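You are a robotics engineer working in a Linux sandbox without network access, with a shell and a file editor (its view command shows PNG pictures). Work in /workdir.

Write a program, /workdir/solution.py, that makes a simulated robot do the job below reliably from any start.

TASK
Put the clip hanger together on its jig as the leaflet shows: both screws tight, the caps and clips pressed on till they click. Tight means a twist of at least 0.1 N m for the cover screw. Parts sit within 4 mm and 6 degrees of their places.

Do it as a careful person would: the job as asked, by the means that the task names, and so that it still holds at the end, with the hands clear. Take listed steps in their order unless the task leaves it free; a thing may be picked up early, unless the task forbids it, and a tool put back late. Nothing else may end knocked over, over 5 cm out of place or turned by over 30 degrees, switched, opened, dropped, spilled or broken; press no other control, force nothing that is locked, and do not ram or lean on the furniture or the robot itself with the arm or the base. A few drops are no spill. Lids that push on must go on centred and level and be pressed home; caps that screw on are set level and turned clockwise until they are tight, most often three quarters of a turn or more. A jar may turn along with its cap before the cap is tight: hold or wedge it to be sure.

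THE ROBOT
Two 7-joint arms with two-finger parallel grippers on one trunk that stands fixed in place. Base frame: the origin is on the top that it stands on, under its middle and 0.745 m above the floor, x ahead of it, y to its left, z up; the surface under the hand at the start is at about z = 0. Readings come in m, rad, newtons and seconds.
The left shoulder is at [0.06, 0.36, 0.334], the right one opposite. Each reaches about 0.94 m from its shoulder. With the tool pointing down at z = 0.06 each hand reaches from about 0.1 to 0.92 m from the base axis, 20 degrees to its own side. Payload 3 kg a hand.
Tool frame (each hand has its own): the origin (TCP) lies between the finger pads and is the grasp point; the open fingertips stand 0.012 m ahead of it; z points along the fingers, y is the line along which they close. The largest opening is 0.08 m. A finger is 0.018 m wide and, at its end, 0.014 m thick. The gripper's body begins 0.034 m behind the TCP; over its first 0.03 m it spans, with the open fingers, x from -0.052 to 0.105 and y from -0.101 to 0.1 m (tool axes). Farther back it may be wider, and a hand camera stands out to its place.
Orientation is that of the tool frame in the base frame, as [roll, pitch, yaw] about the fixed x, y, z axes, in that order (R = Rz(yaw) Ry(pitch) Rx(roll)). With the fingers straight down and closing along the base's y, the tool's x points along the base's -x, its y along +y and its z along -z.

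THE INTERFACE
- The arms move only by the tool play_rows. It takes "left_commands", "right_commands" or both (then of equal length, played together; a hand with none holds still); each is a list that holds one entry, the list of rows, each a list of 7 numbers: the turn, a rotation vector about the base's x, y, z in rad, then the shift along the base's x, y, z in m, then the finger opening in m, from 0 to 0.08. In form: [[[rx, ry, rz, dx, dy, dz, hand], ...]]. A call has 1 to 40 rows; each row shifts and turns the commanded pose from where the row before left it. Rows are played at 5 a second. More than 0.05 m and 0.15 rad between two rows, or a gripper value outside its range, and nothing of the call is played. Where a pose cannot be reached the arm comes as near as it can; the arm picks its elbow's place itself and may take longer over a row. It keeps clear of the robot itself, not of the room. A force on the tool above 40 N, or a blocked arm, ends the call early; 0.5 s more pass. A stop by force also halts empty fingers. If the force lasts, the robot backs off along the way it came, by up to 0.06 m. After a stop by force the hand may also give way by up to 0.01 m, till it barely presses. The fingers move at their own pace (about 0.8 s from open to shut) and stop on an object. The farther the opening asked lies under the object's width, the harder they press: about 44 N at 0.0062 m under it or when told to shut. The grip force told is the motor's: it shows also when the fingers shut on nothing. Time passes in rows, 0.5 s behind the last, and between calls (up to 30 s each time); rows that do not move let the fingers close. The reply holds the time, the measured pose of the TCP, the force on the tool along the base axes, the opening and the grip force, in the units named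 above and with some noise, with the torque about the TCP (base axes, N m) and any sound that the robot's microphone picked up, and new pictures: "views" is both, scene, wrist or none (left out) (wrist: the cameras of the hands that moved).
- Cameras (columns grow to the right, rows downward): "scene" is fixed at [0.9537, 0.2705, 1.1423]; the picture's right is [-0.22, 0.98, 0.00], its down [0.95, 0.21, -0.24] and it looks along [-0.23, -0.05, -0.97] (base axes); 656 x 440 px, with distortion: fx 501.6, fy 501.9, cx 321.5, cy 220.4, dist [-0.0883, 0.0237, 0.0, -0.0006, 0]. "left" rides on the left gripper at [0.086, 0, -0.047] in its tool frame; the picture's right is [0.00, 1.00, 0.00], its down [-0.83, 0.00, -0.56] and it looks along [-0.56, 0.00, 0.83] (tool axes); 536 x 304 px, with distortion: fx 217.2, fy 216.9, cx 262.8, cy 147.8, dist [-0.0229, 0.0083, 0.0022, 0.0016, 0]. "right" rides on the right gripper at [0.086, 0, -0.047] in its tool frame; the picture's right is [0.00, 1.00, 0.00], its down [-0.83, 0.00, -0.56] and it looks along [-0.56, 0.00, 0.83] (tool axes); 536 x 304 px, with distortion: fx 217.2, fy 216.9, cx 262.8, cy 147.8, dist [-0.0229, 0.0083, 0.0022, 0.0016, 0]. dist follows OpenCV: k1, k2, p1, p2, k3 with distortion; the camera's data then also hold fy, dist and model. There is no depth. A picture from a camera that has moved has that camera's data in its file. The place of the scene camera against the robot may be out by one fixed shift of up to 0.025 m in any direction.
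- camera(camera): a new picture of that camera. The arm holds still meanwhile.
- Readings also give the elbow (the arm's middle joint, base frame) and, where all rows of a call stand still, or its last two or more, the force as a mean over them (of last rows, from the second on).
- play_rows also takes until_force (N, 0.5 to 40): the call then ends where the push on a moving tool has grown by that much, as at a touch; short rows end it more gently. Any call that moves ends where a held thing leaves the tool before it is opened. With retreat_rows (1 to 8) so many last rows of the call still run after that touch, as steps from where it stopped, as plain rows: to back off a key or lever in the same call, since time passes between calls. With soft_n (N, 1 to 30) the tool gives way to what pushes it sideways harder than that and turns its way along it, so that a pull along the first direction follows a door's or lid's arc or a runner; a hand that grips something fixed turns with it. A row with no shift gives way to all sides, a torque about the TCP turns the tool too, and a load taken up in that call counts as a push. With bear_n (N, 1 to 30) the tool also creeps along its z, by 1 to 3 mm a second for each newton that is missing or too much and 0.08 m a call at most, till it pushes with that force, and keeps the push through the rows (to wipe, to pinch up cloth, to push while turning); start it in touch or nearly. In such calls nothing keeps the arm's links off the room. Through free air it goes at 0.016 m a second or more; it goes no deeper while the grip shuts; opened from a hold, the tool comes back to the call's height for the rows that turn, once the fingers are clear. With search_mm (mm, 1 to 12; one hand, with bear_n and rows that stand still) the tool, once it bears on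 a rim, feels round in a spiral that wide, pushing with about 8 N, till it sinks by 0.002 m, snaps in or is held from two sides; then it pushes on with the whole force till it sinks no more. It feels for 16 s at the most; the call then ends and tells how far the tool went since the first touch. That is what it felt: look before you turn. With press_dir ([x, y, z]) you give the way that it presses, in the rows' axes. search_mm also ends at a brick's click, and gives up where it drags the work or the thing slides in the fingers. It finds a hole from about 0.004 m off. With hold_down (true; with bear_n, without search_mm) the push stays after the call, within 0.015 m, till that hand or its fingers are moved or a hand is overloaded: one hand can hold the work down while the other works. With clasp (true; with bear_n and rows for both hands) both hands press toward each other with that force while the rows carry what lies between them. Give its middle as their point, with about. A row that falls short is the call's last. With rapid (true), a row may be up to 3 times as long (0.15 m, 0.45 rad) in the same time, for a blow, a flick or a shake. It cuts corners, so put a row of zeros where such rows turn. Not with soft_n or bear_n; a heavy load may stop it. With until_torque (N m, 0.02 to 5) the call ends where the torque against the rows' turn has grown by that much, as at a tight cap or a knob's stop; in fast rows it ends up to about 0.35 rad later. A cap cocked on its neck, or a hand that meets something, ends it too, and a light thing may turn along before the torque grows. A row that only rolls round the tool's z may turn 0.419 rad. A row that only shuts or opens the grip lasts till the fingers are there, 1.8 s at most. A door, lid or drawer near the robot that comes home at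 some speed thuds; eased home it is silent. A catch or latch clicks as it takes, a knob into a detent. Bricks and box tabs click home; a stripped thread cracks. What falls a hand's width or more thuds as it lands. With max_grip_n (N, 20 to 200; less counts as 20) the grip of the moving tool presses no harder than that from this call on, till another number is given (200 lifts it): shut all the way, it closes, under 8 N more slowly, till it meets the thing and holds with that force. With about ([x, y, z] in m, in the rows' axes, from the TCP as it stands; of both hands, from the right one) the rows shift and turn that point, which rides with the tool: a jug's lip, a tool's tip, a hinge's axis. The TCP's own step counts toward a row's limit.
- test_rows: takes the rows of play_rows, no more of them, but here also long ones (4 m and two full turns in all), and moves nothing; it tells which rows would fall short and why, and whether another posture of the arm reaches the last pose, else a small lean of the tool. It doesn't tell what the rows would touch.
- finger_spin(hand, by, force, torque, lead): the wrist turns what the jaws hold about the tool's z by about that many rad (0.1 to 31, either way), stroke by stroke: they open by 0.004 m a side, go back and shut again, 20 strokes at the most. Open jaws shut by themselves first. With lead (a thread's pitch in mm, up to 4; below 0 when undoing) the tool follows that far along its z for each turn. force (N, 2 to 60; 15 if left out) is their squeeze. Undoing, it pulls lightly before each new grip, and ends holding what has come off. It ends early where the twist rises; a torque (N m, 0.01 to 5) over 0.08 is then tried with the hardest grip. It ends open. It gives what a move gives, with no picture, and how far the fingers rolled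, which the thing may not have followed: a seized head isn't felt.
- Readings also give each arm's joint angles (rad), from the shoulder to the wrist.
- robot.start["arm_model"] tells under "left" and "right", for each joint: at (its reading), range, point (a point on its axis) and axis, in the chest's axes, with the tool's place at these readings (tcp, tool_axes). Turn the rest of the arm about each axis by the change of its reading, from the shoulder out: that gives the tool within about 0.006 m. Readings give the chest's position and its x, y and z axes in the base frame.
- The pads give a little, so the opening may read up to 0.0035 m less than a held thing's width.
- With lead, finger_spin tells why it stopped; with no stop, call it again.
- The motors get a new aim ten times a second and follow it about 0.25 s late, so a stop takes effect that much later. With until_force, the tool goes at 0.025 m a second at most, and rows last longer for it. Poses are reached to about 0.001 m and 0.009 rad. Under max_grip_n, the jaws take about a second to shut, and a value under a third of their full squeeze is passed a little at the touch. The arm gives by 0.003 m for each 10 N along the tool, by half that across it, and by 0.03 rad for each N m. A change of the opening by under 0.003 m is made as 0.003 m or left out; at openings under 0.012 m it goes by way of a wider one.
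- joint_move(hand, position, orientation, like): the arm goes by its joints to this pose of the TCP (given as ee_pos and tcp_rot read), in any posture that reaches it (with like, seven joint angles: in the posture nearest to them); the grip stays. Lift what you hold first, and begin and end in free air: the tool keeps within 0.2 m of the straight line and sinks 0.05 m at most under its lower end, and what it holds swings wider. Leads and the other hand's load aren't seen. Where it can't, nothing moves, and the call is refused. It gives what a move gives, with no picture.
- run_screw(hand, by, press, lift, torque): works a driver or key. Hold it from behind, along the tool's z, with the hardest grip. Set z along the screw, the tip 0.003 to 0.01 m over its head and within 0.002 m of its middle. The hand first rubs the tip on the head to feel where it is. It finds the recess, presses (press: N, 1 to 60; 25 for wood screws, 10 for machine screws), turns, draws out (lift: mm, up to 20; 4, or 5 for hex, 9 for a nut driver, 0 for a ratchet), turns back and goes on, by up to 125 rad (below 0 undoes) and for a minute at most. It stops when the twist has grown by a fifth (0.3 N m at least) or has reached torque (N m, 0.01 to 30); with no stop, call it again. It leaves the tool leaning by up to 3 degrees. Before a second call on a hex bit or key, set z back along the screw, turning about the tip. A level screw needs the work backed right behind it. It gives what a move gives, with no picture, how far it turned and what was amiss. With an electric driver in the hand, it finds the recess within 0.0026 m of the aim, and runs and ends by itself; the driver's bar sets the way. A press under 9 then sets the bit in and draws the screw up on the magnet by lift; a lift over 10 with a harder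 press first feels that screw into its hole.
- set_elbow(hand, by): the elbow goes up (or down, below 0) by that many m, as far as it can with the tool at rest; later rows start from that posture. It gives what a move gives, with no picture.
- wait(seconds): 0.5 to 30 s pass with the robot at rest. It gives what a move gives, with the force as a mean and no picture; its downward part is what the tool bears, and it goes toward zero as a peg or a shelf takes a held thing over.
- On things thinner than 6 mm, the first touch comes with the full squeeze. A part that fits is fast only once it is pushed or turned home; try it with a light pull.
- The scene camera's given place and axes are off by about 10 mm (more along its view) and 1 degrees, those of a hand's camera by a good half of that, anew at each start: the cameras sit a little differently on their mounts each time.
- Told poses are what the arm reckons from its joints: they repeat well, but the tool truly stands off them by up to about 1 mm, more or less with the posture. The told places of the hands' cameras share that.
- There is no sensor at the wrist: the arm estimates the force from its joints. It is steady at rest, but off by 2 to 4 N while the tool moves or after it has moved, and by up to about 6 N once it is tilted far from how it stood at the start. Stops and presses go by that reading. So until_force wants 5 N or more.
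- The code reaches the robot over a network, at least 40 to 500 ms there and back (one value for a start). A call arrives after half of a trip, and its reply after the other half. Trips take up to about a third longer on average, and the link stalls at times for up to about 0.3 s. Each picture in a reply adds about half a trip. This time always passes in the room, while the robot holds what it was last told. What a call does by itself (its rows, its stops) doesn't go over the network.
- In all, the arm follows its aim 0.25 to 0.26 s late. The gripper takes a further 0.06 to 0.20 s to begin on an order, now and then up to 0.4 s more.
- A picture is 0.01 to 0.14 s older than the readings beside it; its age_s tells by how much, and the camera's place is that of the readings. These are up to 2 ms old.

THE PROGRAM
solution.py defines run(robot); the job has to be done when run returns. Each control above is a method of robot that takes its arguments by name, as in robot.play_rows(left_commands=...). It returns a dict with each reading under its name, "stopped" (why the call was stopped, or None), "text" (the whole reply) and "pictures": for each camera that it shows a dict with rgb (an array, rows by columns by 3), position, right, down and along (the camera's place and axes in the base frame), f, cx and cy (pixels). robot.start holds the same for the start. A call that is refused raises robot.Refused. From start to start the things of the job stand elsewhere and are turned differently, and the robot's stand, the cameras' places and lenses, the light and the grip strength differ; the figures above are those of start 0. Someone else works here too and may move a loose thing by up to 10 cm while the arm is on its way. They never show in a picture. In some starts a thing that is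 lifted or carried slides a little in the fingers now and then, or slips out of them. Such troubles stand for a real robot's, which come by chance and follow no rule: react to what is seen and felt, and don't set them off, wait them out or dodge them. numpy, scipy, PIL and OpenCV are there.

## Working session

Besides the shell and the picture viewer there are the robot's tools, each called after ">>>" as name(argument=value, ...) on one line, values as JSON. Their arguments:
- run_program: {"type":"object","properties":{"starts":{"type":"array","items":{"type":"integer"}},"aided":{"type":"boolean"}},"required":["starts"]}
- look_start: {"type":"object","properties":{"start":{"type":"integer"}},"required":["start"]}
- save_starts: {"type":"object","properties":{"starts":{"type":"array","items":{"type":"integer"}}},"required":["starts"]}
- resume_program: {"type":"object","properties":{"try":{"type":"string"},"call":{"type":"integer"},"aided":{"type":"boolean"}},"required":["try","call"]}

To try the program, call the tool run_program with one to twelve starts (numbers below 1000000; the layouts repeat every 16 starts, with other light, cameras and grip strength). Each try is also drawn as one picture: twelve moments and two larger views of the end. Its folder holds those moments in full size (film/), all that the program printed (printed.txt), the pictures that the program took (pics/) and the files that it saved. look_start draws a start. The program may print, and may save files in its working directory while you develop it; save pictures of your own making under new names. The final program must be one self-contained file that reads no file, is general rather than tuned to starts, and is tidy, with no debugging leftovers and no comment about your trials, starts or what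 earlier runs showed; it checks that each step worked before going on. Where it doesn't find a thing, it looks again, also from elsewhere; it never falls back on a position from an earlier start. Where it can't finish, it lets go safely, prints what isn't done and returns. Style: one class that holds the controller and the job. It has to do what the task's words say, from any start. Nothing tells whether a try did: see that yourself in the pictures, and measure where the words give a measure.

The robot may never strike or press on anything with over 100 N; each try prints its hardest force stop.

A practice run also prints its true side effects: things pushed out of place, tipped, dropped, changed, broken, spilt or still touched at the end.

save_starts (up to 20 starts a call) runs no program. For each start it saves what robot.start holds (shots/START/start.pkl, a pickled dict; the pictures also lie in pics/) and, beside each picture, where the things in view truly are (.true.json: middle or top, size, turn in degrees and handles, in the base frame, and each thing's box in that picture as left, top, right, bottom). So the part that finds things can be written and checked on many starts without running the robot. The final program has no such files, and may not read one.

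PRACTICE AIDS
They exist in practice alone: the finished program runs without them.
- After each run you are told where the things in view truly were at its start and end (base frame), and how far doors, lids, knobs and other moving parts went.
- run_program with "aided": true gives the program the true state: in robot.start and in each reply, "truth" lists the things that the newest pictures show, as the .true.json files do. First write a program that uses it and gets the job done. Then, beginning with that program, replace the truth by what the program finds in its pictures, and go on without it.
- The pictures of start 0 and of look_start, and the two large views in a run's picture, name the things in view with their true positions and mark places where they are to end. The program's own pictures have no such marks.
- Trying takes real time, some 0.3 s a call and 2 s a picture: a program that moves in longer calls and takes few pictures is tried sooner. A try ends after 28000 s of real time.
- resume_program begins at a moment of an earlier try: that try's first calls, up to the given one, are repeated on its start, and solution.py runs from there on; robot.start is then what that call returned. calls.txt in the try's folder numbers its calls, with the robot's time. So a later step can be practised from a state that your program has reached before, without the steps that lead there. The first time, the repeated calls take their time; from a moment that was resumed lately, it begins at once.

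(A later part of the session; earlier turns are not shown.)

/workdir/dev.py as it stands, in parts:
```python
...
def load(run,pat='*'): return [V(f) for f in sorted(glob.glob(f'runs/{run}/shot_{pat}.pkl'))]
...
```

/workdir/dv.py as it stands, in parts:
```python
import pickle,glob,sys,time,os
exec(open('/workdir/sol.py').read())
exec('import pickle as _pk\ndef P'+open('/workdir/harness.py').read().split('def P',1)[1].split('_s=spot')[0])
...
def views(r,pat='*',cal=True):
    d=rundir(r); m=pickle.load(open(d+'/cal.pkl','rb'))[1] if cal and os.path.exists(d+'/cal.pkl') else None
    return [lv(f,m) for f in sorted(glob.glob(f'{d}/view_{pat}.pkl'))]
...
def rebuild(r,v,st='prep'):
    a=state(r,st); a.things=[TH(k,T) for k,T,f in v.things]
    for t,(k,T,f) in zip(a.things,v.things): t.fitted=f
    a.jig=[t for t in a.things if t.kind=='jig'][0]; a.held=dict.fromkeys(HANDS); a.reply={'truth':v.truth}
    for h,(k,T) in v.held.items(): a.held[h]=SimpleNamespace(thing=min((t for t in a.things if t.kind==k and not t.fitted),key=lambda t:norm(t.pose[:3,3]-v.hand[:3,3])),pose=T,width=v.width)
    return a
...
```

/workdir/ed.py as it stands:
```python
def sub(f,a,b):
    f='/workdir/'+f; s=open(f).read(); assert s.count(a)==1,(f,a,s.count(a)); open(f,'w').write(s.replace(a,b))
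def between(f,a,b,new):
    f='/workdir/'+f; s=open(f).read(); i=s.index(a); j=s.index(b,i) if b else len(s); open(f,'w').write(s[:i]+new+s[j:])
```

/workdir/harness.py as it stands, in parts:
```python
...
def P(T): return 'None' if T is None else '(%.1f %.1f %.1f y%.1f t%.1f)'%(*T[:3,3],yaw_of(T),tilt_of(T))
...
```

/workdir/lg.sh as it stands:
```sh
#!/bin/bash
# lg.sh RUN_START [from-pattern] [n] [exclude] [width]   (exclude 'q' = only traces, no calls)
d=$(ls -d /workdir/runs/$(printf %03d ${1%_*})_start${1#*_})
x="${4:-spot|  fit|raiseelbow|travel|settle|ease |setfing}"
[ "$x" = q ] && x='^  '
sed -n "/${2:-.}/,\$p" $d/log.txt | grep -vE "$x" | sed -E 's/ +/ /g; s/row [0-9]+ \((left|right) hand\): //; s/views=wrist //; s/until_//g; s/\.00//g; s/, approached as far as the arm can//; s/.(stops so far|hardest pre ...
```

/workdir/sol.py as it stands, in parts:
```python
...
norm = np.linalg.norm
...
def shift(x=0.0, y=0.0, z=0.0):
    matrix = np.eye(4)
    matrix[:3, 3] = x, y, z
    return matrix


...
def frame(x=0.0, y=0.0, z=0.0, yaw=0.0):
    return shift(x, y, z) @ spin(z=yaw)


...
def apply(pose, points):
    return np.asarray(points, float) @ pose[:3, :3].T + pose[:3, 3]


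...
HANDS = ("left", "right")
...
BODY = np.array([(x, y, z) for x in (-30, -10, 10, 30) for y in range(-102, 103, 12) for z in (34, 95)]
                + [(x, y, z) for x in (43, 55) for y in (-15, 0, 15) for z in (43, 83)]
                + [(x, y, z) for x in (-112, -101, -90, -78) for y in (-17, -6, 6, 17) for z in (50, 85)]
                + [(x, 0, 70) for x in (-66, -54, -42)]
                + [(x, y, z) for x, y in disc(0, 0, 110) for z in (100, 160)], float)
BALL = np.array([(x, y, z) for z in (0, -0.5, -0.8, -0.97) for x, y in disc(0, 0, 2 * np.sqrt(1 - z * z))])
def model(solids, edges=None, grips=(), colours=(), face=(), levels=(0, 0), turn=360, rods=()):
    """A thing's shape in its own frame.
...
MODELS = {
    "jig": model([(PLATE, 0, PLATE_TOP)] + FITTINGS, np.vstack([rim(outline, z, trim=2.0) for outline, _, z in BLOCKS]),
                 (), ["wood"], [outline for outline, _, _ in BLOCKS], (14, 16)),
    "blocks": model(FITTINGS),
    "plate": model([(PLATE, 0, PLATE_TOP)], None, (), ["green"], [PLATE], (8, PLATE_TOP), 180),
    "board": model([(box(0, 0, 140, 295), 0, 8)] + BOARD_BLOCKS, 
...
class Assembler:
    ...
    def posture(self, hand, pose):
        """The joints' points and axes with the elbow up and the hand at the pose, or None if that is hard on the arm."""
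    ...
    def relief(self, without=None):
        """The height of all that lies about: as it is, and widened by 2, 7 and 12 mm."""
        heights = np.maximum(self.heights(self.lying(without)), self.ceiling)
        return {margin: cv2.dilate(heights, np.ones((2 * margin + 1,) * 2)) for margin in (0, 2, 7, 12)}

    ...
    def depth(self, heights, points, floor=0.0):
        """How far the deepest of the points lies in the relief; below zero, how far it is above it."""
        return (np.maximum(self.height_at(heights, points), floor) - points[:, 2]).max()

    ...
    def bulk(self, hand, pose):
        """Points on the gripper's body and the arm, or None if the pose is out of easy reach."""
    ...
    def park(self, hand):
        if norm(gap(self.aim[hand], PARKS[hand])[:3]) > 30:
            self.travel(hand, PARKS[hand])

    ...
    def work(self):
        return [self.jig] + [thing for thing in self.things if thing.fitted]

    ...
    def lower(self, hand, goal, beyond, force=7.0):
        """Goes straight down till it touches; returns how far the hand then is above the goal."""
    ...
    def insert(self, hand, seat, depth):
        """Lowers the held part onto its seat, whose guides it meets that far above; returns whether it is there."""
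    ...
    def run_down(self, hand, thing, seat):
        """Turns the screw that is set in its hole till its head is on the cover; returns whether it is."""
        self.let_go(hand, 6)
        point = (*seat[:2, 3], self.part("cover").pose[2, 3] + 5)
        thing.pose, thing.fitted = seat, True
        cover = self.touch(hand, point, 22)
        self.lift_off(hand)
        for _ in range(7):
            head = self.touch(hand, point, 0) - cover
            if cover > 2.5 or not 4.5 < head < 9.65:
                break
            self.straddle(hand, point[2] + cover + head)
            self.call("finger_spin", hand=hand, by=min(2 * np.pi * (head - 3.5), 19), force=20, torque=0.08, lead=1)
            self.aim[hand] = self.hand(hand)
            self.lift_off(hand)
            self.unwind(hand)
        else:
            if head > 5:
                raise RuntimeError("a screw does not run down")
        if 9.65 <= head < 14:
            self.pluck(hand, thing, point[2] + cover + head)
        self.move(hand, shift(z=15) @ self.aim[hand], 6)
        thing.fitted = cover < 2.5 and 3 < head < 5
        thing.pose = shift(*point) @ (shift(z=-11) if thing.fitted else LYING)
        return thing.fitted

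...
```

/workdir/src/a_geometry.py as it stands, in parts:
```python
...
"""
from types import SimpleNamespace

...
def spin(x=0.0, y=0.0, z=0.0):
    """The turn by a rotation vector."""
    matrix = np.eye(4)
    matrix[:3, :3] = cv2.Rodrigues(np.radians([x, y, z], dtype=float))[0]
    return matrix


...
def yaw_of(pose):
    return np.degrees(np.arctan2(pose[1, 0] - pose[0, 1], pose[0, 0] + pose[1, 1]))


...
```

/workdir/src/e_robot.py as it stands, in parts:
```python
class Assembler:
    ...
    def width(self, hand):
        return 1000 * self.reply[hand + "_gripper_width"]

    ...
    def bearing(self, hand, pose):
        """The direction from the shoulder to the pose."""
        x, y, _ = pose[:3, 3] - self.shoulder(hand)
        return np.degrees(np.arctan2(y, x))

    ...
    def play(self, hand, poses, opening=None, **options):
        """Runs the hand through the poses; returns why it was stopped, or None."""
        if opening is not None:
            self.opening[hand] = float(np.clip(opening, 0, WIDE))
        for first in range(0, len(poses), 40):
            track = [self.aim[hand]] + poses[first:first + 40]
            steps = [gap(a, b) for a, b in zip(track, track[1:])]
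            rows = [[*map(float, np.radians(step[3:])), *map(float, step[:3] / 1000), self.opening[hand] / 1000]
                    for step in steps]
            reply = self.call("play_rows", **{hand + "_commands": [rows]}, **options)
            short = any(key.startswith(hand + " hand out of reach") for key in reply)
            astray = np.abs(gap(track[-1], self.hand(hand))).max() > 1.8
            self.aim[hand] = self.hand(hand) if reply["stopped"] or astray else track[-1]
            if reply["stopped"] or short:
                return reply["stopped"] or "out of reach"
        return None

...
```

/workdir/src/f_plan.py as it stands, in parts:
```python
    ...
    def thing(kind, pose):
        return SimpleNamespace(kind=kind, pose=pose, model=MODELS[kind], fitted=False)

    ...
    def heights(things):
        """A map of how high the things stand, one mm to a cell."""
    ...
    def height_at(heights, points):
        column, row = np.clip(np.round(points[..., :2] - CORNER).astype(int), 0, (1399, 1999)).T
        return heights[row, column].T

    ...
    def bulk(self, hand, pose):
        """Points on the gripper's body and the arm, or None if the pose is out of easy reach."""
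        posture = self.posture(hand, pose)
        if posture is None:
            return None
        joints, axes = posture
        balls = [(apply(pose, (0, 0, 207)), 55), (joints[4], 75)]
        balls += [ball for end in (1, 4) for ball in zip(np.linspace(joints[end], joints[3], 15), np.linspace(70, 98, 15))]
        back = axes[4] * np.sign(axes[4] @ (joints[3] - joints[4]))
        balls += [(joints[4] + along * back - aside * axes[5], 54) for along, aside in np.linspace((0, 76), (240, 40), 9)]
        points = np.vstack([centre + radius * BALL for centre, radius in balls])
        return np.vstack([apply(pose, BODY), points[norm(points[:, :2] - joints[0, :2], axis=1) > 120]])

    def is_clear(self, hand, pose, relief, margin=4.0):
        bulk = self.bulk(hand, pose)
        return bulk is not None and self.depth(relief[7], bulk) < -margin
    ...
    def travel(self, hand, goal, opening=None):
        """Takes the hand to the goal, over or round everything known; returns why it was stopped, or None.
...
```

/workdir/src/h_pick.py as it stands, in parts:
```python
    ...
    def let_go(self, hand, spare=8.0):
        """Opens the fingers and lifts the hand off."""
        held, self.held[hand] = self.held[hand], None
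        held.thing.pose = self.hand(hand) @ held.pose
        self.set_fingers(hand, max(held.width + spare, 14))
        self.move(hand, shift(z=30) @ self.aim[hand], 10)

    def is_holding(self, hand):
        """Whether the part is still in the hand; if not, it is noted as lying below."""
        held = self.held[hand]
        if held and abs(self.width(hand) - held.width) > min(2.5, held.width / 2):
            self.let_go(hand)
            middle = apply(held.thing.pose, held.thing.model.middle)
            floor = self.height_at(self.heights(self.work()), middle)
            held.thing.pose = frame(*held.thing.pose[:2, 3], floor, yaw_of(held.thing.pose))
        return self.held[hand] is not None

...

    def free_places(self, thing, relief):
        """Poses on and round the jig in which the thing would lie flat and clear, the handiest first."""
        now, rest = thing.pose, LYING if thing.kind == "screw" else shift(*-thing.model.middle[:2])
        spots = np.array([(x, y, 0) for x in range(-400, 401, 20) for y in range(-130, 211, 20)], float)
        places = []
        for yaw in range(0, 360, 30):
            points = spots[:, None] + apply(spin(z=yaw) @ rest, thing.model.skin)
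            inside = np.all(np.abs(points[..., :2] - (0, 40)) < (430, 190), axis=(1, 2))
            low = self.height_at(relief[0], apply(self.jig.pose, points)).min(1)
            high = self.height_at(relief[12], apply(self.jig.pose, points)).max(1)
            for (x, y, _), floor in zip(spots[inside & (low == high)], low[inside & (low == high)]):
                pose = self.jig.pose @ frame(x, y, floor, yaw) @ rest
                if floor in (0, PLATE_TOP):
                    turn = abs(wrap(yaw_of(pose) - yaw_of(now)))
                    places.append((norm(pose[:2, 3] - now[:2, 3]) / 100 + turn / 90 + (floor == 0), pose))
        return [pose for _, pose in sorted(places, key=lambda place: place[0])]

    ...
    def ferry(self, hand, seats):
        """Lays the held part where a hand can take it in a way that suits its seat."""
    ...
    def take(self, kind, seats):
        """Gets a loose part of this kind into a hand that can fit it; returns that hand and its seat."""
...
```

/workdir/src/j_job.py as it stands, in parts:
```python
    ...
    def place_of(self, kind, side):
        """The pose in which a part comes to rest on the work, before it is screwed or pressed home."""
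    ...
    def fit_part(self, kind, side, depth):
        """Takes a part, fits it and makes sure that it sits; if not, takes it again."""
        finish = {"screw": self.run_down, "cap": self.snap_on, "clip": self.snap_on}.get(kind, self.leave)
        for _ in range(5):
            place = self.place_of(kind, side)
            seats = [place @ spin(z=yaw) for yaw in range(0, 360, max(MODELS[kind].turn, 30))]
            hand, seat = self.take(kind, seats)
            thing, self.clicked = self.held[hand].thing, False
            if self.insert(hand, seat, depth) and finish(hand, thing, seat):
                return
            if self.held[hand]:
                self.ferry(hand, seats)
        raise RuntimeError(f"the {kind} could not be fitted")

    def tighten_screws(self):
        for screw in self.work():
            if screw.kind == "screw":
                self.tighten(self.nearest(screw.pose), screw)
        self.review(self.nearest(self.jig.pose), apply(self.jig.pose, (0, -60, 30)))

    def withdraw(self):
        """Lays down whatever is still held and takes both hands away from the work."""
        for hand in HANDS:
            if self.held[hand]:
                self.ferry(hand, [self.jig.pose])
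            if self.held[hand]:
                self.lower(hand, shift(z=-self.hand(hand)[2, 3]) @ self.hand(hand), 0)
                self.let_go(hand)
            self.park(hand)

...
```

>>> run_program(starts=[226,227,228,230,231,232,234,235], aided=true)

```text
start 226: the program ran to its end; ended at 1243 s after 571 calls; force stops 0; side effects: none; picture: runs/044_start226/film.png
truly, at the start (base frame, m): pinned yoke middle [0.74, -0.165, 0.02], turned -180.0 degrees; brass hook middle [0.784, -0.252, 0.017], turned 97.0 degrees; left hanger arm middle [0.736, -0.052, 0.017], turned -18.0 degrees; right hanger arm middle [0.711, 0.421, 0.017], turned -7.0 degrees; yoke cover middle [0.585, -0.165, 0.021], turned -180.0 degrees; cranked trouser bar middle [0.601, 0.532, 0.008], turned 177.0 degrees; cover screw middle [0.44, -0.131, 0.004], turned -8.0 degrees; cover screw middle [0.821, -0.154, 0.004], turned 8.0 degrees; domed cap middle [0.516, -0.005, 0.008], turned -47.0 degrees; trouser clip middle [0.761, 0.613, 0.007], turned 175.0 degrees; domed cap middle [0.702, 0.602, 0.008], turned -30.0 degrees; trouser clip middle [0.697, 0.68, 0.007], turned 177.0 degrees; stubby screwdriver middle [0.563, 0.639, 0.052], turned -93.0 degrees; fittings board middle [0.668, -0.205, 0.009], turned 90.0 degrees; screwdriver stand middle [0.563, 0.641, 0.019], turned 91.0 degrees; leaflet middle [0.326, 0.165, 0.133], turned 94.0 degrees
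truly, at the end (base frame, m): pinned yoke middle [0.665, 0.17, 0.024], turned -90.0 degrees; brass hook middle [0.786, -0.247, 0.017], turned 98.0 degrees; left hanger arm middle [0.736, -0.052, 0.017], turned -18.0 degrees; right hanger arm middle [0.711, 0.421, 0.017], turned -7.0 degrees; yoke cover middle [0.665, 0.17, 0.032], turned 90.0 degrees; cranked trouser bar middle [0.602, 0.533, 0.008], turned 177.0 degrees; cover screw middle [0.821, -0.154, 0.004], turned 8.0 degrees; domed cap middle [0.596, -0.009, 0.02], turned -52.0 degrees; trouser clip middle [0.748, 0.495, 0.008], turned -108.0 degrees; domed cap middle [0.785, 0.47, 0.008], turned -31.0 degrees; trouser clip middle [0.672, 0.508, 0.007], turned -109.0 degrees; stubby screwdriver middle [0.563, 0.639, 0.052], turned -93.0 degrees; screwdriver stand middle [0.563, 0.641, 0.019], turned 91.0 degrees
(37, 0) 50.5>0 the screw could not be taken
ca8:0 ca20:0 ca8:90 cl8:5 cl8:0 cl20:0

start 227: the program ran to its end; ended at 1271 s after 486 calls; force stops 0; side effects: none; picture: runs/044_start227/film.png
truly, at the start (base frame, m): pinned yoke middle [0.712, -0.198, 0.02], turned 167.0 degrees; brass hook middle [0.576, -0.331, 0.009], turned 143.0 degrees; left hanger arm middle [0.676, -0.074, 0.017], turned 157.0 degrees; right hanger arm middle [0.83, 0.252, 0.017], turned -73.0 degrees; yoke cover middle [0.561, -0.164, 0.021], turned 167.0 degrees; cranked trouser bar middle [0.8, 0.561, 0.008], turned 95.0 degrees; cover screw middle [0.827, -0.008, 0.004], turned -30.0 degrees; cover screw middle [0.771, -0.353, 0.004], turned 156.0 degrees; domed cap middle [0.828, -0.087, 0.008], turned -28.0 degrees; trouser clip middle [0.565, 0.453, 0.007], turned -178.0 degrees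; domed cap middle [0.524, 0.508, 0.008], turned -52.0 degrees; trouser clip middle [0.59, 0.6, 0.007], turned 4.0 degrees; fittings board middle [0.633, -0.221, 0.009], turned 77.0 degrees; stubby screwdriver middle [0.417, 0.589, 0.052], turned -104.0 degrees; leaflet middle [0.368, 0.149, 0.133], turned 106.0 degrees; screwdriver stand middle [0.418, 0.591, 0.019], turned 79.0 degrees
truly, at the end (base frame, m): pinned yoke middle [0.711, -0.195, 0.02], turned 168.0 degrees; brass hook middle [0.576, -0.332, 0.009], turned 142.0 degrees; left hanger arm middle [0.676, -0.074, 0.017], turned 157.0 degrees; right hanger arm middle [0.83, 0.252, 0.017], turned -73.0 degrees; yoke cover middle [0.561, -0.164, 0.021], turned 168.0 degrees; cranked trouser bar middle [0.8, 0.561, 0.008], turned 95.0 degrees; cover screw middle [0.827, -0.008, 0.004], turned -30.0 degrees; cover screw middle [0.771, -0.353, 0.004], turned 156.0 degrees; domed cap middle [0.827, -0.077, 0.008], turned 67.0 degrees; trouser clip middle [0.612, 0.426, 0.007], turned -158.0 degrees; domed cap middle [0.484, 0.435, 0.008], turned -41.0 degrees; trouser clip middle [0.607, 0.556, 0.012], turned 160.0 degrees
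the yoke could not be taken
ca8:180 cl8:0 cl20:0 cl8:90

start 228: the program ran to its end; ended at 1466 s after 617 calls; force stops 2, the hardest at 40 N; side effects: none; picture: runs/044_start228/film.png
truly, at the start (base frame, m): pinned yoke middle [0.788, -0.081, 0.012], turned 18.0 degrees; brass hook middle [0.603, -0.342, 0.005], turned -151.0 degrees; left hanger arm middle [0.824, 0.091, 0.017], turned -94.0 degrees; right hanger arm middle [0.723, 0.436, 0.017], turned 14.0 degrees; yoke cover middle [0.585, -0.165, 0.021], turned -180.0 degrees; cranked trouser bar middle [0.65, 0.52, 0.008], turned 180.0 degrees; cover screw middle [0.582, -0.06, 0.004], turned -54.0 degrees; cover screw middle [0.684, -0.159, 0.012], turned -58.0 degrees; domed cap middle [0.687, -0.065, 0.008], turned -89.0 degrees; trouser clip middle [0.359, 0.377, 0.007], turned -28.0 degrees; domed cap middle [0.596, 0.418, 0.008], turned 148.0 degrees; trouser clip middle [0.719, 0.703, 0.007], turned 59.0 degrees; fittings board middle [0.667, -0.205, 0.009], turned 90.0 degrees; stubby screwdriver middle [0.667, 0.601, 0.052], turned -65.0 degrees; screwdriver stand middle [0.667, 0.603, 0.019], turned 119.0 degrees; leaflet middle [0.308, 0.056, 0.133], turned 88.0 degrees
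truly, at the end (base frame, m): pinned yoke middle [0.665, 0.17, 0.024], turned -90.0 degrees; brass hook middle [0.603, -0.342, 0.005], turned -151.0 degrees; left hanger arm middle [0.824, 0.091, 0.017], turned -94.0 degrees; right hanger arm middle [0.723, 0.436, 0.017], turned 14.0 degrees; yoke cover middle [0.666, 0.171, 0.032], turned 90.0 degrees; cranked trouser bar middle [0.65, 0.52, 0.008], turned 180.0 degrees; cover screw middle [0.595, 0.25, 0.02], turned 180.0 degrees; cover screw middle [0.685, -0.159, 0.012], turned -18.0 degrees; domed cap middle [0.691, -0.047, 0.008], turned 16.0 degrees; trouser clip middle [0.507, 0.436, 0.007], turned -17.0 degrees; domed cap middle [0.676, 0.407, 0.008], turned 37.0 degrees; trouser clip middle [0.568, 0.45, 0.007], turned 45.0 degrees; stubby screwdriver middle [0.667, 0.601, 0.052], turned -65.0 degrees; screwdriver stand middle [0.667, 0.603, 0.019], turned 119.0 degrees; leaflet middle [0.308, 0.056, 0.133], turned 88.0 degrees
(38, 0) 50.8>0 the screw could not be taken
ca8:90 ca8:88 cl8:0 cl20:0 cl8:0 cl20:0

start 230: the program ran to its end; ended at 1397 s after 626 calls; force stops 0; side effects: none; picture: runs/044_start230/film.png
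truly, at the start (base frame, m): pinned yoke middle [0.67, -0.174, 0.02], turned 177.0 degrees; brass hook middle [0.415, -0.261, 0.01], turned 121.0 degrees; left hanger arm middle [0.73, -0.077, 0.017], turned 177.0 degrees; right hanger arm middle [0.697, 0.425, 0.017], turned 18.0 degrees; yoke cover middle [0.516, -0.165, 0.021], turned 177.0 degrees; cranked trouser bar middle [0.559, 0.531, 0.008], turned -179.0 degrees; cover screw middle [0.672, -0.365, 0.004], turned -49.0 degrees; cover screw middle [0.747, -0.219, 0.008], turned 15.0 degrees; domed cap middle [0.519, 0.094, 0.008], turned -150.0 degrees; trouser clip middle [0.698, 0.673, 0.007], turned -139.0 degrees; domed cap middle [0.555, 0.403, 0.008], turned 79.0 degrees; trouser clip middle [0.706, 0.592, 0.007], turned 80.0 degrees; fittings board middle [0.596, -0.21, 0.009], turned 87.0 degrees; stubby screwdriver middle [0.498, 0.632, 0.052], turned -96.0 degrees; leaflet middle [0.389, 0.185, 0.133], turned 90.0 degrees; screwdriver stand middle [0.498, 0.634, 0.019], turned 88.0 degrees
truly, at the end (base frame, m): pinned yoke middle [0.665, 0.17, 0.024], turned -90.0 degrees; brass hook middle [0.412, -0.26, 0.01], turned 120.0 degrees; left hanger arm middle [0.73, -0.077, 0.017], turned 177.0 degrees; right hanger arm middle [0.697, 0.425, 0.017], turned 18.0 degrees; yoke cover middle [0.665, 0.17, 0.032], turned -90.0 degrees; cranked trouser bar middle [0.559, 0.531, 0.008], turned -179.0 degrees; cover screw middle [0.747, -0.227, 0.004], turned -5.0 degrees; domed cap middle [0.669, 0.05, 0.02], turned -151.0 degrees; trouser clip middle [0.785, 0.514, 0.012], turned -76.0 degrees; domed cap middle [0.583, 0.338, 0.02], turned 49.0 degrees; trouser clip middle [0.697, 0.485, 0.012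], turned -50.0 degrees; stubby screwdriver middle [0.498, 0.632, 0.052], turned -96.0 degrees; screwdriver stand middle [0.498, 0.634, 0.019], turned 88.0 degrees; leaflet middle [0.389, 0.185, 0.133], turned 90.0 degrees; fittings board middle [0.594, -0.213, 0.009], turned 85.0 degrees
(36, 0) 49.8>0 the screw could not be taken
ca8:0 ca20:0 ca8:88 cl8:0 cl20:90 cl8:0 cl20:90

start 231: the program ran to its end; ended at 1290 s after 561 calls; force stops 0; side effects: none; picture: runs/044_start231/film.png
truly, at the start (base frame, m): pinned yoke middle [0.707, -0.36, 0.012], turned -149.0 degrees; brass hook middle [0.438, -0.097, 0.005], turned -159.0 degrees; left hanger arm middle [0.676, -0.073, 0.017], turned 158.0 degrees; right hanger arm middle [0.72, 0.417, 0.017], turned 27.0 degrees; yoke cover middle [0.574, -0.145, 0.021], turned 177.0 degrees; cranked trouser bar middle [0.655, 0.53, 0.008], turned -179.0 degrees; cover screw middle [0.839, -0.152, 0.004], turned 103.0 degrees; cover screw middle [0.843, 0.003, 0.004], turned -34.0 degrees; domed cap middle [0.526, 0.014, 0.008], turned 72.0 degrees; trouser clip middle [0.731, 0.628, 0.007], turned 31.0 degrees; domed cap middle [0.826, 0.202, 0.008], turned -17.0 degrees; trouser clip middle [0.567, 0.424, 0.007], turned -46.0 degrees; fittings board middle [0.654, -0.189, 0.009], turned 87.0 degrees; leaflet middle [0.307, 0.201, 0.133], turned 92.0 degrees; stubby screwdriver middle [0.618, 0.616, 0.052], turned -129.0 degrees; screwdriver stand middle [0.62, 0.618, 0.019], turned 54.0 degrees
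truly, at the end (base frame, m): pinned yoke middle [0.665, 0.17, 0.024], turned -90.0 degrees; brass hook middle [0.438, -0.097, 0.005], turned -159.0 degrees; left hanger arm middle [0.676, -0.073, 0.017], turned 158.0 degrees; right hanger arm middle [0.72, 0.417, 0.017], turned 27.0 degrees; yoke cover middle [0.665, 0.17, 0.032], turned -90.0 degrees; cranked trouser bar middle [0.655, 0.53, 0.008], turned -179.0 degrees; cover screw middle [0.843, 0.003, 0.004], turned -34.0 degrees; domed cap middle [0.625, 0.07, 0.02], turned 74.0 degrees; trouser clip middle [0.69, 0.492, 0.007], turned 13.0 degrees; domed cap middle [0.831, 0.2, 0.008], turned 74.0 degrees; trouser clip middle [0.682, 0.276, 0.019], turned -82.0 degrees; stubby screwdriver middle [0.618, 0.616, 0.052], turned -129.0 degrees; screwdriver stand middle [0.62, 0.618, 0.019], turned 54.0 degrees
(37, 1) 50.9>0 the screw could not be taken
ca8:0 ca20:0 ca8:88 cl8:0 cl20:0 cl8:0 cl20:0

start 232: the program ran to its end; ended at 1188 s after 525 calls; force stops 0; side effects: none; picture: runs/044_start232/film.png
truly, at the start (base frame, m): pinned yoke middle [0.797, -0.156, 0.02], turned -101.0 degrees; brass hook middle [0.482, -0.006, 0.005], turned -177.0 degrees; left hanger arm middle [0.802, 0.041, 0.017], turned 62.0 degrees; right hanger arm middle [0.701, 0.416, 0.017], turned 27.0 degrees; yoke cover middle [0.585, -0.165, 0.021], turned -180.0 degrees; cranked trouser bar middle [0.65, 0.52, 0.008], turned 180.0 degrees; cover screw middle [0.734, -0.303, 0.004], turned 90.0 degrees; cover screw middle [0.555, -0.077, 0.004], turned 15.0 degrees; domed cap middle [0.627, -0.328, 0.008], turned 13.0 degrees; trouser clip middle [0.683, 0.6, 0.007], turned 132.0 degrees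; domed cap middle [0.437, 0.387, 0.008], turned -28.0 degrees; trouser clip middle [0.559, 0.69, 0.007], turned 47.0 degrees; stubby screwdriver middle [0.478, 0.603, 0.052], turned -91.0 degrees; screwdriver stand middle [0.479, 0.605, 0.019], turned 92.0 degrees; fittings board middle [0.668, -0.205, 0.009], turned 90.0 degrees; leaflet middle [0.298, 0.218, 0.133], turned 87.0 degrees
truly, at the end (base frame, m): pinned yoke middle [0.665, 0.17, 0.024], turned -90.0 degrees; brass hook middle [0.482, -0.006, 0.005], turned -177.0 degrees; left hanger arm middle [0.802, 0.041, 0.017], turned 62.0 degrees; right hanger arm middle [0.701, 0.416, 0.017], turned 27.0 degrees; yoke cover middle [0.665, 0.17, 0.032], turned 90.0 degrees; cranked trouser bar middle [0.65, 0.519, 0.008], turned 180.0 degrees; cover screw middle [0.734, -0.303, 0.004], turned 90.0 degrees; cover screw middle [0.595, 0.25, 0.02], turned -164.0 degrees; domed cap middle [0.504, -0.208, 0.008], turned 16.0 degrees; trouser clip middle [0.661, 0.553, 0.012], turned -55.0 degrees; domed cap middle [0.619, 0.311, 0.02], turned -28.0 degrees; trouser clip middle [0.576, 0.65, 0.007], turned -34.0 degrees; stubby screwdriver middle [0.478, 0.603, 0.052], turned -91.0 degrees; screwdriver stand middle [0.479, 0.605, 0.019], turned 92.0 degrees
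(37, 0) 50.3>0 the screw could not be taken
ca8:0 ca20:0 ca8:0 ca20:0 cl8:90 row 1 steps farther than a row

start 234: the program ran to its end; ended at 1408 s after 549 calls; force stops 0; side effects: none; picture: runs/044_start234/film.png
truly, at the start (base frame, m): pinned yoke middle [0.658, -0.159, 0.02], turned 176.0 degrees; brass hook middle [0.524, -0.315, 0.005], turned 103.0 degrees; left hanger arm middle [0.808, 0.026, 0.017], turned 69.0 degrees; right hanger arm middle [0.683, 0.427, 0.017], turned 178.0 degrees; yoke cover middle [0.503, -0.149, 0.021], turned 176.0 degrees; cranked trouser bar middle [0.645, 0.518, 0.008], turned -179.0 degrees; cover screw middle [0.797, -0.215, 0.004], turned 6.0 degrees; cover screw middle [0.523, -0.213, 0.012], turned -106.0 degrees; domed cap middle [0.496, 0.203, 0.008], turned 111.0 degrees; trouser clip middle [0.777, 0.592, 0.007], turned -82.0 degrees; domed cap middle [0.562, 0.415, 0.008], turned 52.0 degrees; trouser clip middle [0.495, 0.299, 0.007], turned -174.0 degrees; fittings board middle [0.583, -0.194, 0.009], turned 86.0 degrees; leaflet middle [0.304, 0.168, 0.133], turned 90.0 degrees; stubby screwdriver middle [0.524, 0.632, 0.052], turned -62.0 degrees; screwdriver stand middle [0.523, 0.634, 0.019], turned 121.0 degrees
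truly, at the end (base frame, m): pinned yoke middle [0.665, 0.17, 0.024], turned 90.0 degrees; brass hook middle [0.524, -0.315, 0.005], turned 103.0 degrees; left hanger arm middle [0.808, 0.026, 0.017], turned 69.0 degrees; right hanger arm middle [0.683, 0.427, 0.017], turned 178.0 degrees; yoke cover middle [0.665, 0.17, 0.032], turned -90.0 degrees; cranked trouser bar middle [0.645, 0.518, 0.008], turned -179.0 degrees; cover screw middle [0.797, -0.215, 0.004], turned 6.0 degrees; domed cap middle [0.597, 0.226, 0.02], turned 46.0 degrees; trouser clip middle [0.707, 0.559, 0.007], turned -85.0 degrees; domed cap middle [0.685, 0.268, 0.02], turned 55.0 degrees; trouser clip middle [0.678, 0.278, 0.027], turned -136.0 degrees; stubby screwdriver middle [0.524, 0.632, 0.052], turned -62.0 degrees; screwdriver stand middle [0.523, 0.634, 0.019], turned 121.0 degrees
(37, 0) 50.0>0 the screw could not be taken
ca8:90 ca8:0 ca20:0 cl8:15 cl8:0 cl20:0

start 235: the program ran to its end; ended at 1414 s after 632 calls; force stops 0; side effects: none; picture: runs/044_start235/film.png
truly, at the start (base frame, m): pinned yoke middle [0.76, -0.114, 0.019], turned 10.0 degrees; brass hook middle [0.734, -0.346, 0.005], turned 129.0 degrees; left hanger arm middle [0.848, 0.026, 0.017], turned -117.0 degrees; right hanger arm middle [0.745, 0.401, 0.017], turned 15.0 degrees; yoke cover middle [0.612, -0.15, 0.021], turned -179.0 degrees; cranked trouser bar middle [0.65, 0.544, 0.008], turned 179.0 degrees; cover screw middle [0.449, -0.086, 0.004], turned 36.0 degrees; domed cap middle [0.465, -0.046, 0.008], turned 2.0 degrees; trouser clip middle [0.816, 0.269, 0.007], turned 14.0 degrees; domed cap middle [0.468, 0.265, 0.008], turned -175.0 degrees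; trouser clip middle [0.794, 0.6, 0.007], turned 83.0 degrees; fittings board middle [0.695, -0.189, 0.009], turned 91.0 degrees; leaflet middle [0.302, 0.179, 0.133], turned 95.0 degrees; stubby screwdriver middle [0.64, 0.639, 0.052], turned -97.0 degrees
truly, at the end (base frame, m): pinned yoke middle [0.665, 0.17, 0.024], turned 90.0 degrees; brass hook middle [0.734, -0.346, 0.005], turned 129.0 degrees; left hanger arm middle [0.848, 0.026, 0.017], turned -117.0 degrees; right hanger arm middle [0.745, 0.401, 0.017], turned 15.0 degrees; yoke cover middle [0.665, 0.17, 0.032], turned 90.0 degrees; cranked trouser bar middle [0.65, 0.544, 0.008], turned 179.0 degrees; domed cap middle [0.675, -0.052, 0.008], turned 165.0 degrees; trouser clip middle [0.781, 0.255, 0.012], turned -150.0 degrees; domed cap middle [0.703, 0.268, 0.02], turned -173.0 degrees; trouser clip middle [0.799, 0.471, 0.007], turned 90.0 degrees; stubby screwdriver middle [0.64, 0.639, 0.052], turned -97.0 degrees; screwdriver stand middle [0.64, 0.641, 0.019], turned 87.0 degrees
(38, 0) 53.0>0 (37, 0) 53.3>0 the screw could not be taken
ca8:0 ca20:88 ca8:0 ca20:0 cl8:90 cl8:0 cl20:0
```

```bash
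cd /workdir; ./lg.sh 44_227 'STATE prep\|^seek \[v[0-9]*\] yoke' 200 q 140 | grep -vE "^measure|^seek" | head -14; grep -nE "40 N|above|leant|blocked" runs/044_*/log.txt | sed -E 's/ +/ /g' | cut -c1-250 | head
```

```text
inspect right yoke(712.4 -198.1 8.0 y167.5 t0.0) -> [v35] 
pick right yoke(712.4 -198.1 8.0 y167.4 t0.0) {pose=(0.0 0.0 12.5 y0.0 t0.0) opening=48 cost=0.57} [v35] -> True 
put_down right (712.4 -198.1 8.0 y167.4 t0.0) -> None 
inspect right yoke(713.9 -198.3 8.0 y167.5 t0.0) -> [v37] 
pick right yoke(713.8 -198.2 8.0 y167.4 t0.0) {pose=(0.0 0.0 12.5 y0.0 t0.0) opening=48 cost=0.57} [v37] -> True 
put_down right (713.8 -198.2 8.0 y167.4 t0.0) -> None 
inspect right yoke(714.0 -198.5 8.0 y167.3 t0.0) -> [v39] 
pick right yoke(713.9 -198.4 8.0 y167.3 t0.0) {pose=(0.0 0.0 12.5 y0.0 t0.0) opening=48 cost=0.57} [v39] -> True 
put_down right (713.9 -198.4 8.0 y167.3 t0.0) -> None 
inspect right yoke(713.6 -198.3 8.0 y167.4 t0.0) -> [v41] 
pick right yoke(713.5 -198.3 8.0 y167.4 t0.0) {pose=(0.0 0.0 12.5 y0.0 t0.0) opening=48 cost=0.57} [v41] -> True 
put_down right (713.5 -198.3 8.0 y167.4 t0.0) -> None 
inspect right yoke(713.6 -198.7 8.0 y167.4 t0.0) -> [v43] 
pick right yoke(713.7 -198.5 8.0 y167.4 t0.0) {pose=(0.0 0.0 12.5 y0.0 t0.0) opening=48 cost=0.57} [v43] -> True 
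runs/044_start228/log.txt:266: #161 388s feel l bear_n=10.00 search_=3.00 press_d=[0 0 -1] (664.7 167.1 40.2 y-90.1 t0.3) w0.0 F [ 2. -0. 3.] q0.2/521 row 2 (left hand): the force on the tool passed its limit at 40 N (the readings are from after the 
runs/044_start228/log.txt:268: #162 393s feel l bear_n=10.00 search_=3.00 press_d=[0 0 -1] (662.2 167.0 40.2 y-90.1 t0.3) w0.0 F [1. 1. 1.] q0.2/521 row 2 (left hand): the force on the tool passed its limit at 40 N (the readings are from after the st
```

```bash
cd /workdir; sed -n '/#150 /,/#172 /p' runs/044_start228/log.txt | grep -vE "spot|  fit|raiseelbow" | sed -E 's/ +/ /g' | cut -c1-210 | head -30; cat > t33.py <<'E'
exec(open('dv.py').read())
for r in ['36_227','36_237','36_229','36_230']:
    v=[x for x in views(r,'*pick')][0]; a=rebuild(r,v); a.ceiling=0
    Lf=[t for t in a.things if t.kind=='leaflet'][0]; print(r,P(Lf.pose))
    rel=a.relief()
    for h in HANDS:
        print(h)
        for x in (560,600,640,680,720,760):
            print('  ',x,' '.join('%4s'%('x' if b is None else '%d'%a.depth(rel[7],b[len(BODY):])) for y in range(-120,421,60) for b in [a.bulk(h,frame(x,y,24,a.bearing(h,shift(x,y))))]))
    break
E
python3 t33.py
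```

```text
 #150 370s setfingers l (596.7 70.2 24.4 y-90.1 t0.1) w33.4 F [-1. 1. 1.] q0.2/524 
pick left yoke(596.4 70.8 12.0 y89.8 t0.0) {pose=(0.0 0.0 12.5 y180.0 t0.0) opening=48 cost=0.57} [v37] -> True 
take yoke [(665.5 170.4 12.0 y90.0 t0.0) (665.5 170.4 12.0 y-90.0 t0.0)] -> [left (665.5 170.4 12.0 y90.0 t0.0)] 
 #152 373s travel l (665.8 169.6 53.5 y-90.0 t0.1) w33.4 F [ 1. -0. -2.] q0.2/528 
 #154 375s aimat l views=wrist (665.7 169.4 53.4 y-90.0 t0.1) w33.4 F [ 1. -0. -2.] q0.2/528 
aim_at left (665.5 170.4 12.0 y90.0 t0.0) -> (665.0 169.8 23.8 y-89.9 t0.1) 
 #155 376s insert l (665.0 169.3 34.4 y-90.1 t0.1) w33.4 F [-0. 2. -0.] q0.2/518 
 #156 378s aimat l views=wrist (665.0 169.3 34.7 y-90.1 t0.1) w33.4 F [-1. 2. -1.] q0.2/517 
aim_at left (665.5 170.4 12.0 y90.0 t0.0) -> (665.0 169.8 23.9 y-90.0 t0.1) 
 #157 379s settle l (665.7 170.8 42.1 y-88.7 t1.6) w0.0 F [-0. 0. 4.] q0.1/522 row 4 (left hand): the held thing left the tool 
 #158 382s settle l (666.3 172.0 41.8 y-89.6 t0.4) w0.0 F [-8. 6. 24.] q0.1/522 
 #159 383s lower l until_f=7.00 (665.5 171.4 42.1 y-89.6 t0.5) w0.0 F [-1. 2. 2.] q0.1/523 row 4 (left hand): TOUCH 
 #160 384s ease l (664.7 170.0 42.3 y-90.1 t0.4) w0.0 F [0. 1. 2.] q0.2/522 
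lower left (665.0 169.8 23.9 y-90.0 t0.1) 4 -> 18.15 
 #161 388s feel l bear_n=10.00 search_=3.00 press_d=[0 0 -1] (664.7 167.1 40.2 y-90.1 t0.3) w0.0 F [ 2. -0. 3.] q0.2/521 row 2 (left hand): the force on the tool passed its limit at 40 N (the readings are from 
feel left (665.0 169.8 23.9 y-90.0 t0.1) -> 16.25 
 #162 393s feel l bear_n=10.00 search_=3.00 press_d=[0 0 -1] (662.2 167.0 40.2 y-90.1 t0.3) w0.0 F [1. 1. 1.] q0.2/521 row 2 (left hand): the force on the tool passed its limit at 40 N (the readings are from af
feel left (665.0 169.8 23.9 y-90.0 t0.1) -> 16.25 
 #163 394s insert l (662.6 167.0 40.2 y-90.3 t0.1) w0.0 F [-9. -2. 11.] q0.2/522 
 #165 397s travel l (666.7 173.0 48.1 y-89.9 t0.3) w0.0 F [1. 0. 0.] q0.2/526 
 #167 400s setfingers l (666.8 173.0 48.1 y-89.9 t0.3) w41.0 F [1. 0. 0.] q0.2/526 
 #168 401s letgo l (666.5 173.0 78.5 y-89.8 t0.3) w41.0 F [2. 0. 2.] q0.2/542 
insert left (665.5 170.4 12.0 y90.0 t0.0) 5 -> False 
 #170 408s travel l (682.9 168.3 77.5 y-53.3 t10.0) w80.2 F [-1. -1. 0.] q0.1/513 
 #171 410s travel l (699.2 163.0 76.4 y-17.0 t19.9) w80.2 F [ 2. -2. 1.] q-0.0/464 
 #172 411s inspect l views=wrist (699.1 162.8 76.2 y-17.1 t19.9) w80.2 F [ 2. -2. 1.] q-0.0/464 
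36_227 (461.3 176.4 0.0 y105.5 t0.0)
left
   560   28   46   30    2  -24  -52  -80 -119 -130 -145
   600   -9  -20  -38  -66  -91 -114 -118 -121 -121 -121
   640   -5  -41  -65  -89  -97 -101  -95 -109 -110 -111
   680   13  -32  -59  -65  -74  -80  -85  -87  -88  -99
   720    x    2  -28  -47  -60  -61  -67  -70  -76  -75
   760    x    x   12  -17  -32  -43  -49  -53  -54  -60
right
   560 -135  -32   26   26   18   22   47    x    x    x
   600 -135 -107  -21    0   13   28    x    x    x    x
   640 -135 -144  -48  -12    9   57    x    x    x    x
   680 -135 -144  -93  -22   27    x    x    x    x    x
   720 -135 -144 -128   -1    x    x    x    x    x    x
   760 -139 -144 -146    x    x    x    x    x    x    x
```

```bash
cd /workdir; cat > t31.py <<'E'
exec(open('dv.py').read().replace("exec(open('/workdir/sol.py').read())","exec(open('/workdir/sol.py').read().replace('bearing), 0.7, 0, 1.8','bearing), 0.7, Q3, 1.8'))"))
for r,c,h,pose,q in (('36_227',271,'left',frame(573.9,-89.9,14,-0.3),.2),('36_227',339,'left',None,-.07),('36_237',545,'right',frame(449.8,162.3,20,-179.9),.28)):
    v=[x for x in views(r,'*pick') if abs(x.call-c)<3][0]; a=rebuild(r,v)
    if pose is None: pose=shift(z=-13)@v.hand
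    for Q3 in (0,q):
        j,ax=a.posture(h,pose); Lf=[t for t in a.things if t.kind=='leaflet'][0]
        face=apply(Lf.pose,[(u,s*.5,5.5+s*.866) for u in range(-210,211,5) for s in range(0,301,5)])
        back=ax[4]*np.sign(ax[4]@(j[3]-j[4])); up=np.cross(back,ax[5]); up*=np.sign(up[2])
        loc=(face-j[4])@np.c_[back,-ax[5],up]
        s=''
        for t in (0,60,120,180,240,300):
            m=abs(loc[:,0]-t)<15
            if m.any(): k=np.argmin(norm(loc[m,1:]-(40,0),axis=1)); s+=' %d:%s'%(t,loc[m][k,1:].round().astype(int))
        print(r,Q3,'elbow z %d'%j[3][2],s)
E
python3 t31.py
```

```text
36_227 0 elbow z 474  0:[ 79 -62] 60:[ 93 -53] 120:[ 90 -65] 180:[  27 -141] 240:[ -39 -221] 300:[-102 -297]
36_227 0.2 elbow z 471  0:[ 90 -59] 60:[104 -56] 120:[112 -62] 180:[  68 -136] 240:[  22 -214] 300:[ -23 -289]
36_227 0 elbow z 480  0:[125   4] 60:[127  11] 120:[130  13] 180:[144 -78] 240:[ 159 -168] 300:[ 173 -259]
36_227 -0.07 elbow z 480  0:[123   5] 60:[124  12] 120:[126  13] 180:[139 -84] 240:[ 151 -180] 300:[ 164 -273]
36_237 0 elbow z 499  0:[-40 -98] 60:[ -45 -102] 120:[-58 -99]
36_237 0.28 elbow z 493  0:[-72 -92] 60:[ -77 -101]
```

```bash
cd /workdir; sed -i 's/np.c_\[back,-ax\[5\],up\]/np.c_[back,ax[5]*(1 if h=="right" else -1),up]/; s/-(40,0)/-(100,0)/' t31.py; python3 t31.py; python3 - <<'E'
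import pickle
s=pickle.load(open('/workdir/shots/0/start.pkl','rb')); print(s['arm_model']['right']['axis'])
E
```

```text
36_227 0 elbow z 474  0:[ 79 -62] 60:[110 -38] 120:[ 90 -65] 180:[  27 -141] 240:[ -39 -221] 300:[-102 -297]
36_227 0.2 elbow z 471  0:[103 -47] 60:[124 -30] 120:[112 -62] 180:[  68 -136] 240:[  22 -214] 300:[ -23 -289]
36_227 0 elbow z 480  0:[125   1] 60:[128   4] 120:[131   2] 180:[144 -78] 240:[ 159 -168] 300:[ 173 -259]
36_227 -0.07 elbow z 480  0:[124   3] 60:[125   5] 120:[127   2] 180:[139 -84] 240:[ 151 -180] 300:[ 164 -273]
36_237 0 elbow z 499  0:[124 -24] 60:[123 -32] 120:[ 70 -88]
36_237 0.28 elbow z 493  0:[131 -19] 60:[137 -28]
[[0.0, 0.0, 1.0], [-0.447, 0.8946, 0.0], [0.1945, 0.0972, 0.9761], [-0.5285, 0.8487, 0.0208], [0.7084, 0.4544, -0.5401], [-0.54, 0.8417, -0.0002], [0.0005, 0.0, -1.0]]
```

```bash
cd /workdir
cat > e1.py <<'E'
from ed import *
f='src/f_plan.py'
between(f,'        balls = [(apply(pose, (0, 0, 207))','        points = np.vstack([centre + radius * BALL','''        back = axes[4] * np.sign(axes[4] @ (joints[3] - joints[4]))
        inward = axes[5] * self.arms[hand]["axis"][0][2]
        balls = [(apply(pose, (0, 0, 207)), 55), (joints[4], 75), (joints[3], 115)]
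        balls += [(centre, 75) for centre in np.linspace(joints[1], joints[2], 12)]
        balls += [(joints[4] + along * back + aside * inward, radius + along / 15) for along in range(0, 331, 30)
                  for aside, radius in ((0, 62), (np.interp(along, (120, 270), (82, 10)), 54))]
''')
f='src/e_robot.py'
sub(f,'''            if reply["stopped"] or short:
''','''            self.check_hold(hand)
            if reply["stopped"] or short:
''')
f='src/h_pick.py'
between(f,'    def is_holding','    def free_places','''    def check_hold(self, hand):
        """Breaks off the step if the part has left the hand, and notes it as lying below."""
        held = self.held[hand]
        if held and abs(self.width(hand) - held.width) > min(2.5, held.width / 2):
            self.let_go(hand)
            floor = self.height_at(self.heights(self.work()), apply(held.thing.pose, held.thing.model.middle))
            held.thing.pose = frame(*held.thing.pose[:2, 3], floor, yaw_of(held.thing.pose))
            raise InterruptedError(f"the {held.thing.kind} slipped out")

    def carry(self, hand, goal):
        """Takes the held part to the hand's goal; returns whether it arrived."""
        return any(not self.travel(hand, goal) for _ in range(3))

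''')
f='src/j_job.py'
between(f,'        for _ in range(5):\n            place','    def tighten_screws','''        for _ in range(7):
            place = self.place_of(kind, side)
            seats = [place @ spin(z=yaw) for yaw in range(0, 360, max(MODELS[kind].turn, 30))]
            with suppress(InterruptedError):
                hand, seat = self.take(kind, seats)
                thing, self.clicked = self.held[hand].thing, False
                if self.insert(hand, seat, depth) and finish(hand, thing, seat):
                    return
                if self.held[hand]:
                    self.ferry(hand, seats)
        raise RuntimeError(f"the {kind} could not be fitted")

''')
between(f,'            if self.held[hand]:\n                self.ferry(hand, [self.jig.pose])','            self.park(hand)','''            with suppress(InterruptedError):
                if self.held[hand]:
                    self.ferry(hand, [self.jig.pose])
                if self.held[hand]:
                    self.lower(hand, shift(z=-self.hand(hand)[2, 3]) @ self.hand(hand), 0)
                    self.let_go(hand)
''')
sub('src/a_geometry.py','from types import','from contextlib import suppress\nfrom types import')
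E
python3 e1.py; python3 build.py; python3 t33.py; cat > t31.py <<'E'
exec(open('dv.py').read())
for r,c,h,pose,q in (('36_227',271,'left',frame(573.9,-89.9,14,-0.3),.2),('36_227',339,'left',None,-.07),('36_237',545,'right',frame(449.8,162.3,20,-179.9),.28)):
    v=[x for x in views(r,'*pick') if abs(x.call-c)<3][0]; a=rebuild(r,v); a.ceiling=0
    if pose is None: pose=shift(z=-13)@v.hand
    print(a.depth(a.relief()[7],a.bulk(h,pose)[len(BODY):]))
E
python3 t31.py
```

```text
36_227 (461.3 176.4 0.0 y105.5 t0.0)
left
   560   41   58   33   16  -10  -49  -80 -107 -149 -158
   600    6    0  -24  -52  -80 -107 -148 -157 -157 -156
   640  -14  -52  -83 -117 -133 -144 -146 -146 -146 -144
   680   22  -34  -69  -92 -110 -132 -146 -146 -144 -144
   720    x   16  -31  -71 -101 -115 -125 -131 -142 -142
   760    x    x   10  -37  -64  -83 -104 -108 -109 -126
right
   560   44   44   22   10    1    0   16    x    x    x
   600  -46  -16  -27  -31  -34  -17    x    x    x    x
   640 -121  -64  -67  -66  -48   -8    x    x    x    x
   680 -135 -122 -107  -80  -31    x    x    x    x    x
   720 -135 -144 -134  -78    x    x    x    x    x    x
   760 -139 -144 -146    x    x    x    x    x    x    x
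45.488027149253924
56.21230847036546
48.41692058271863
```

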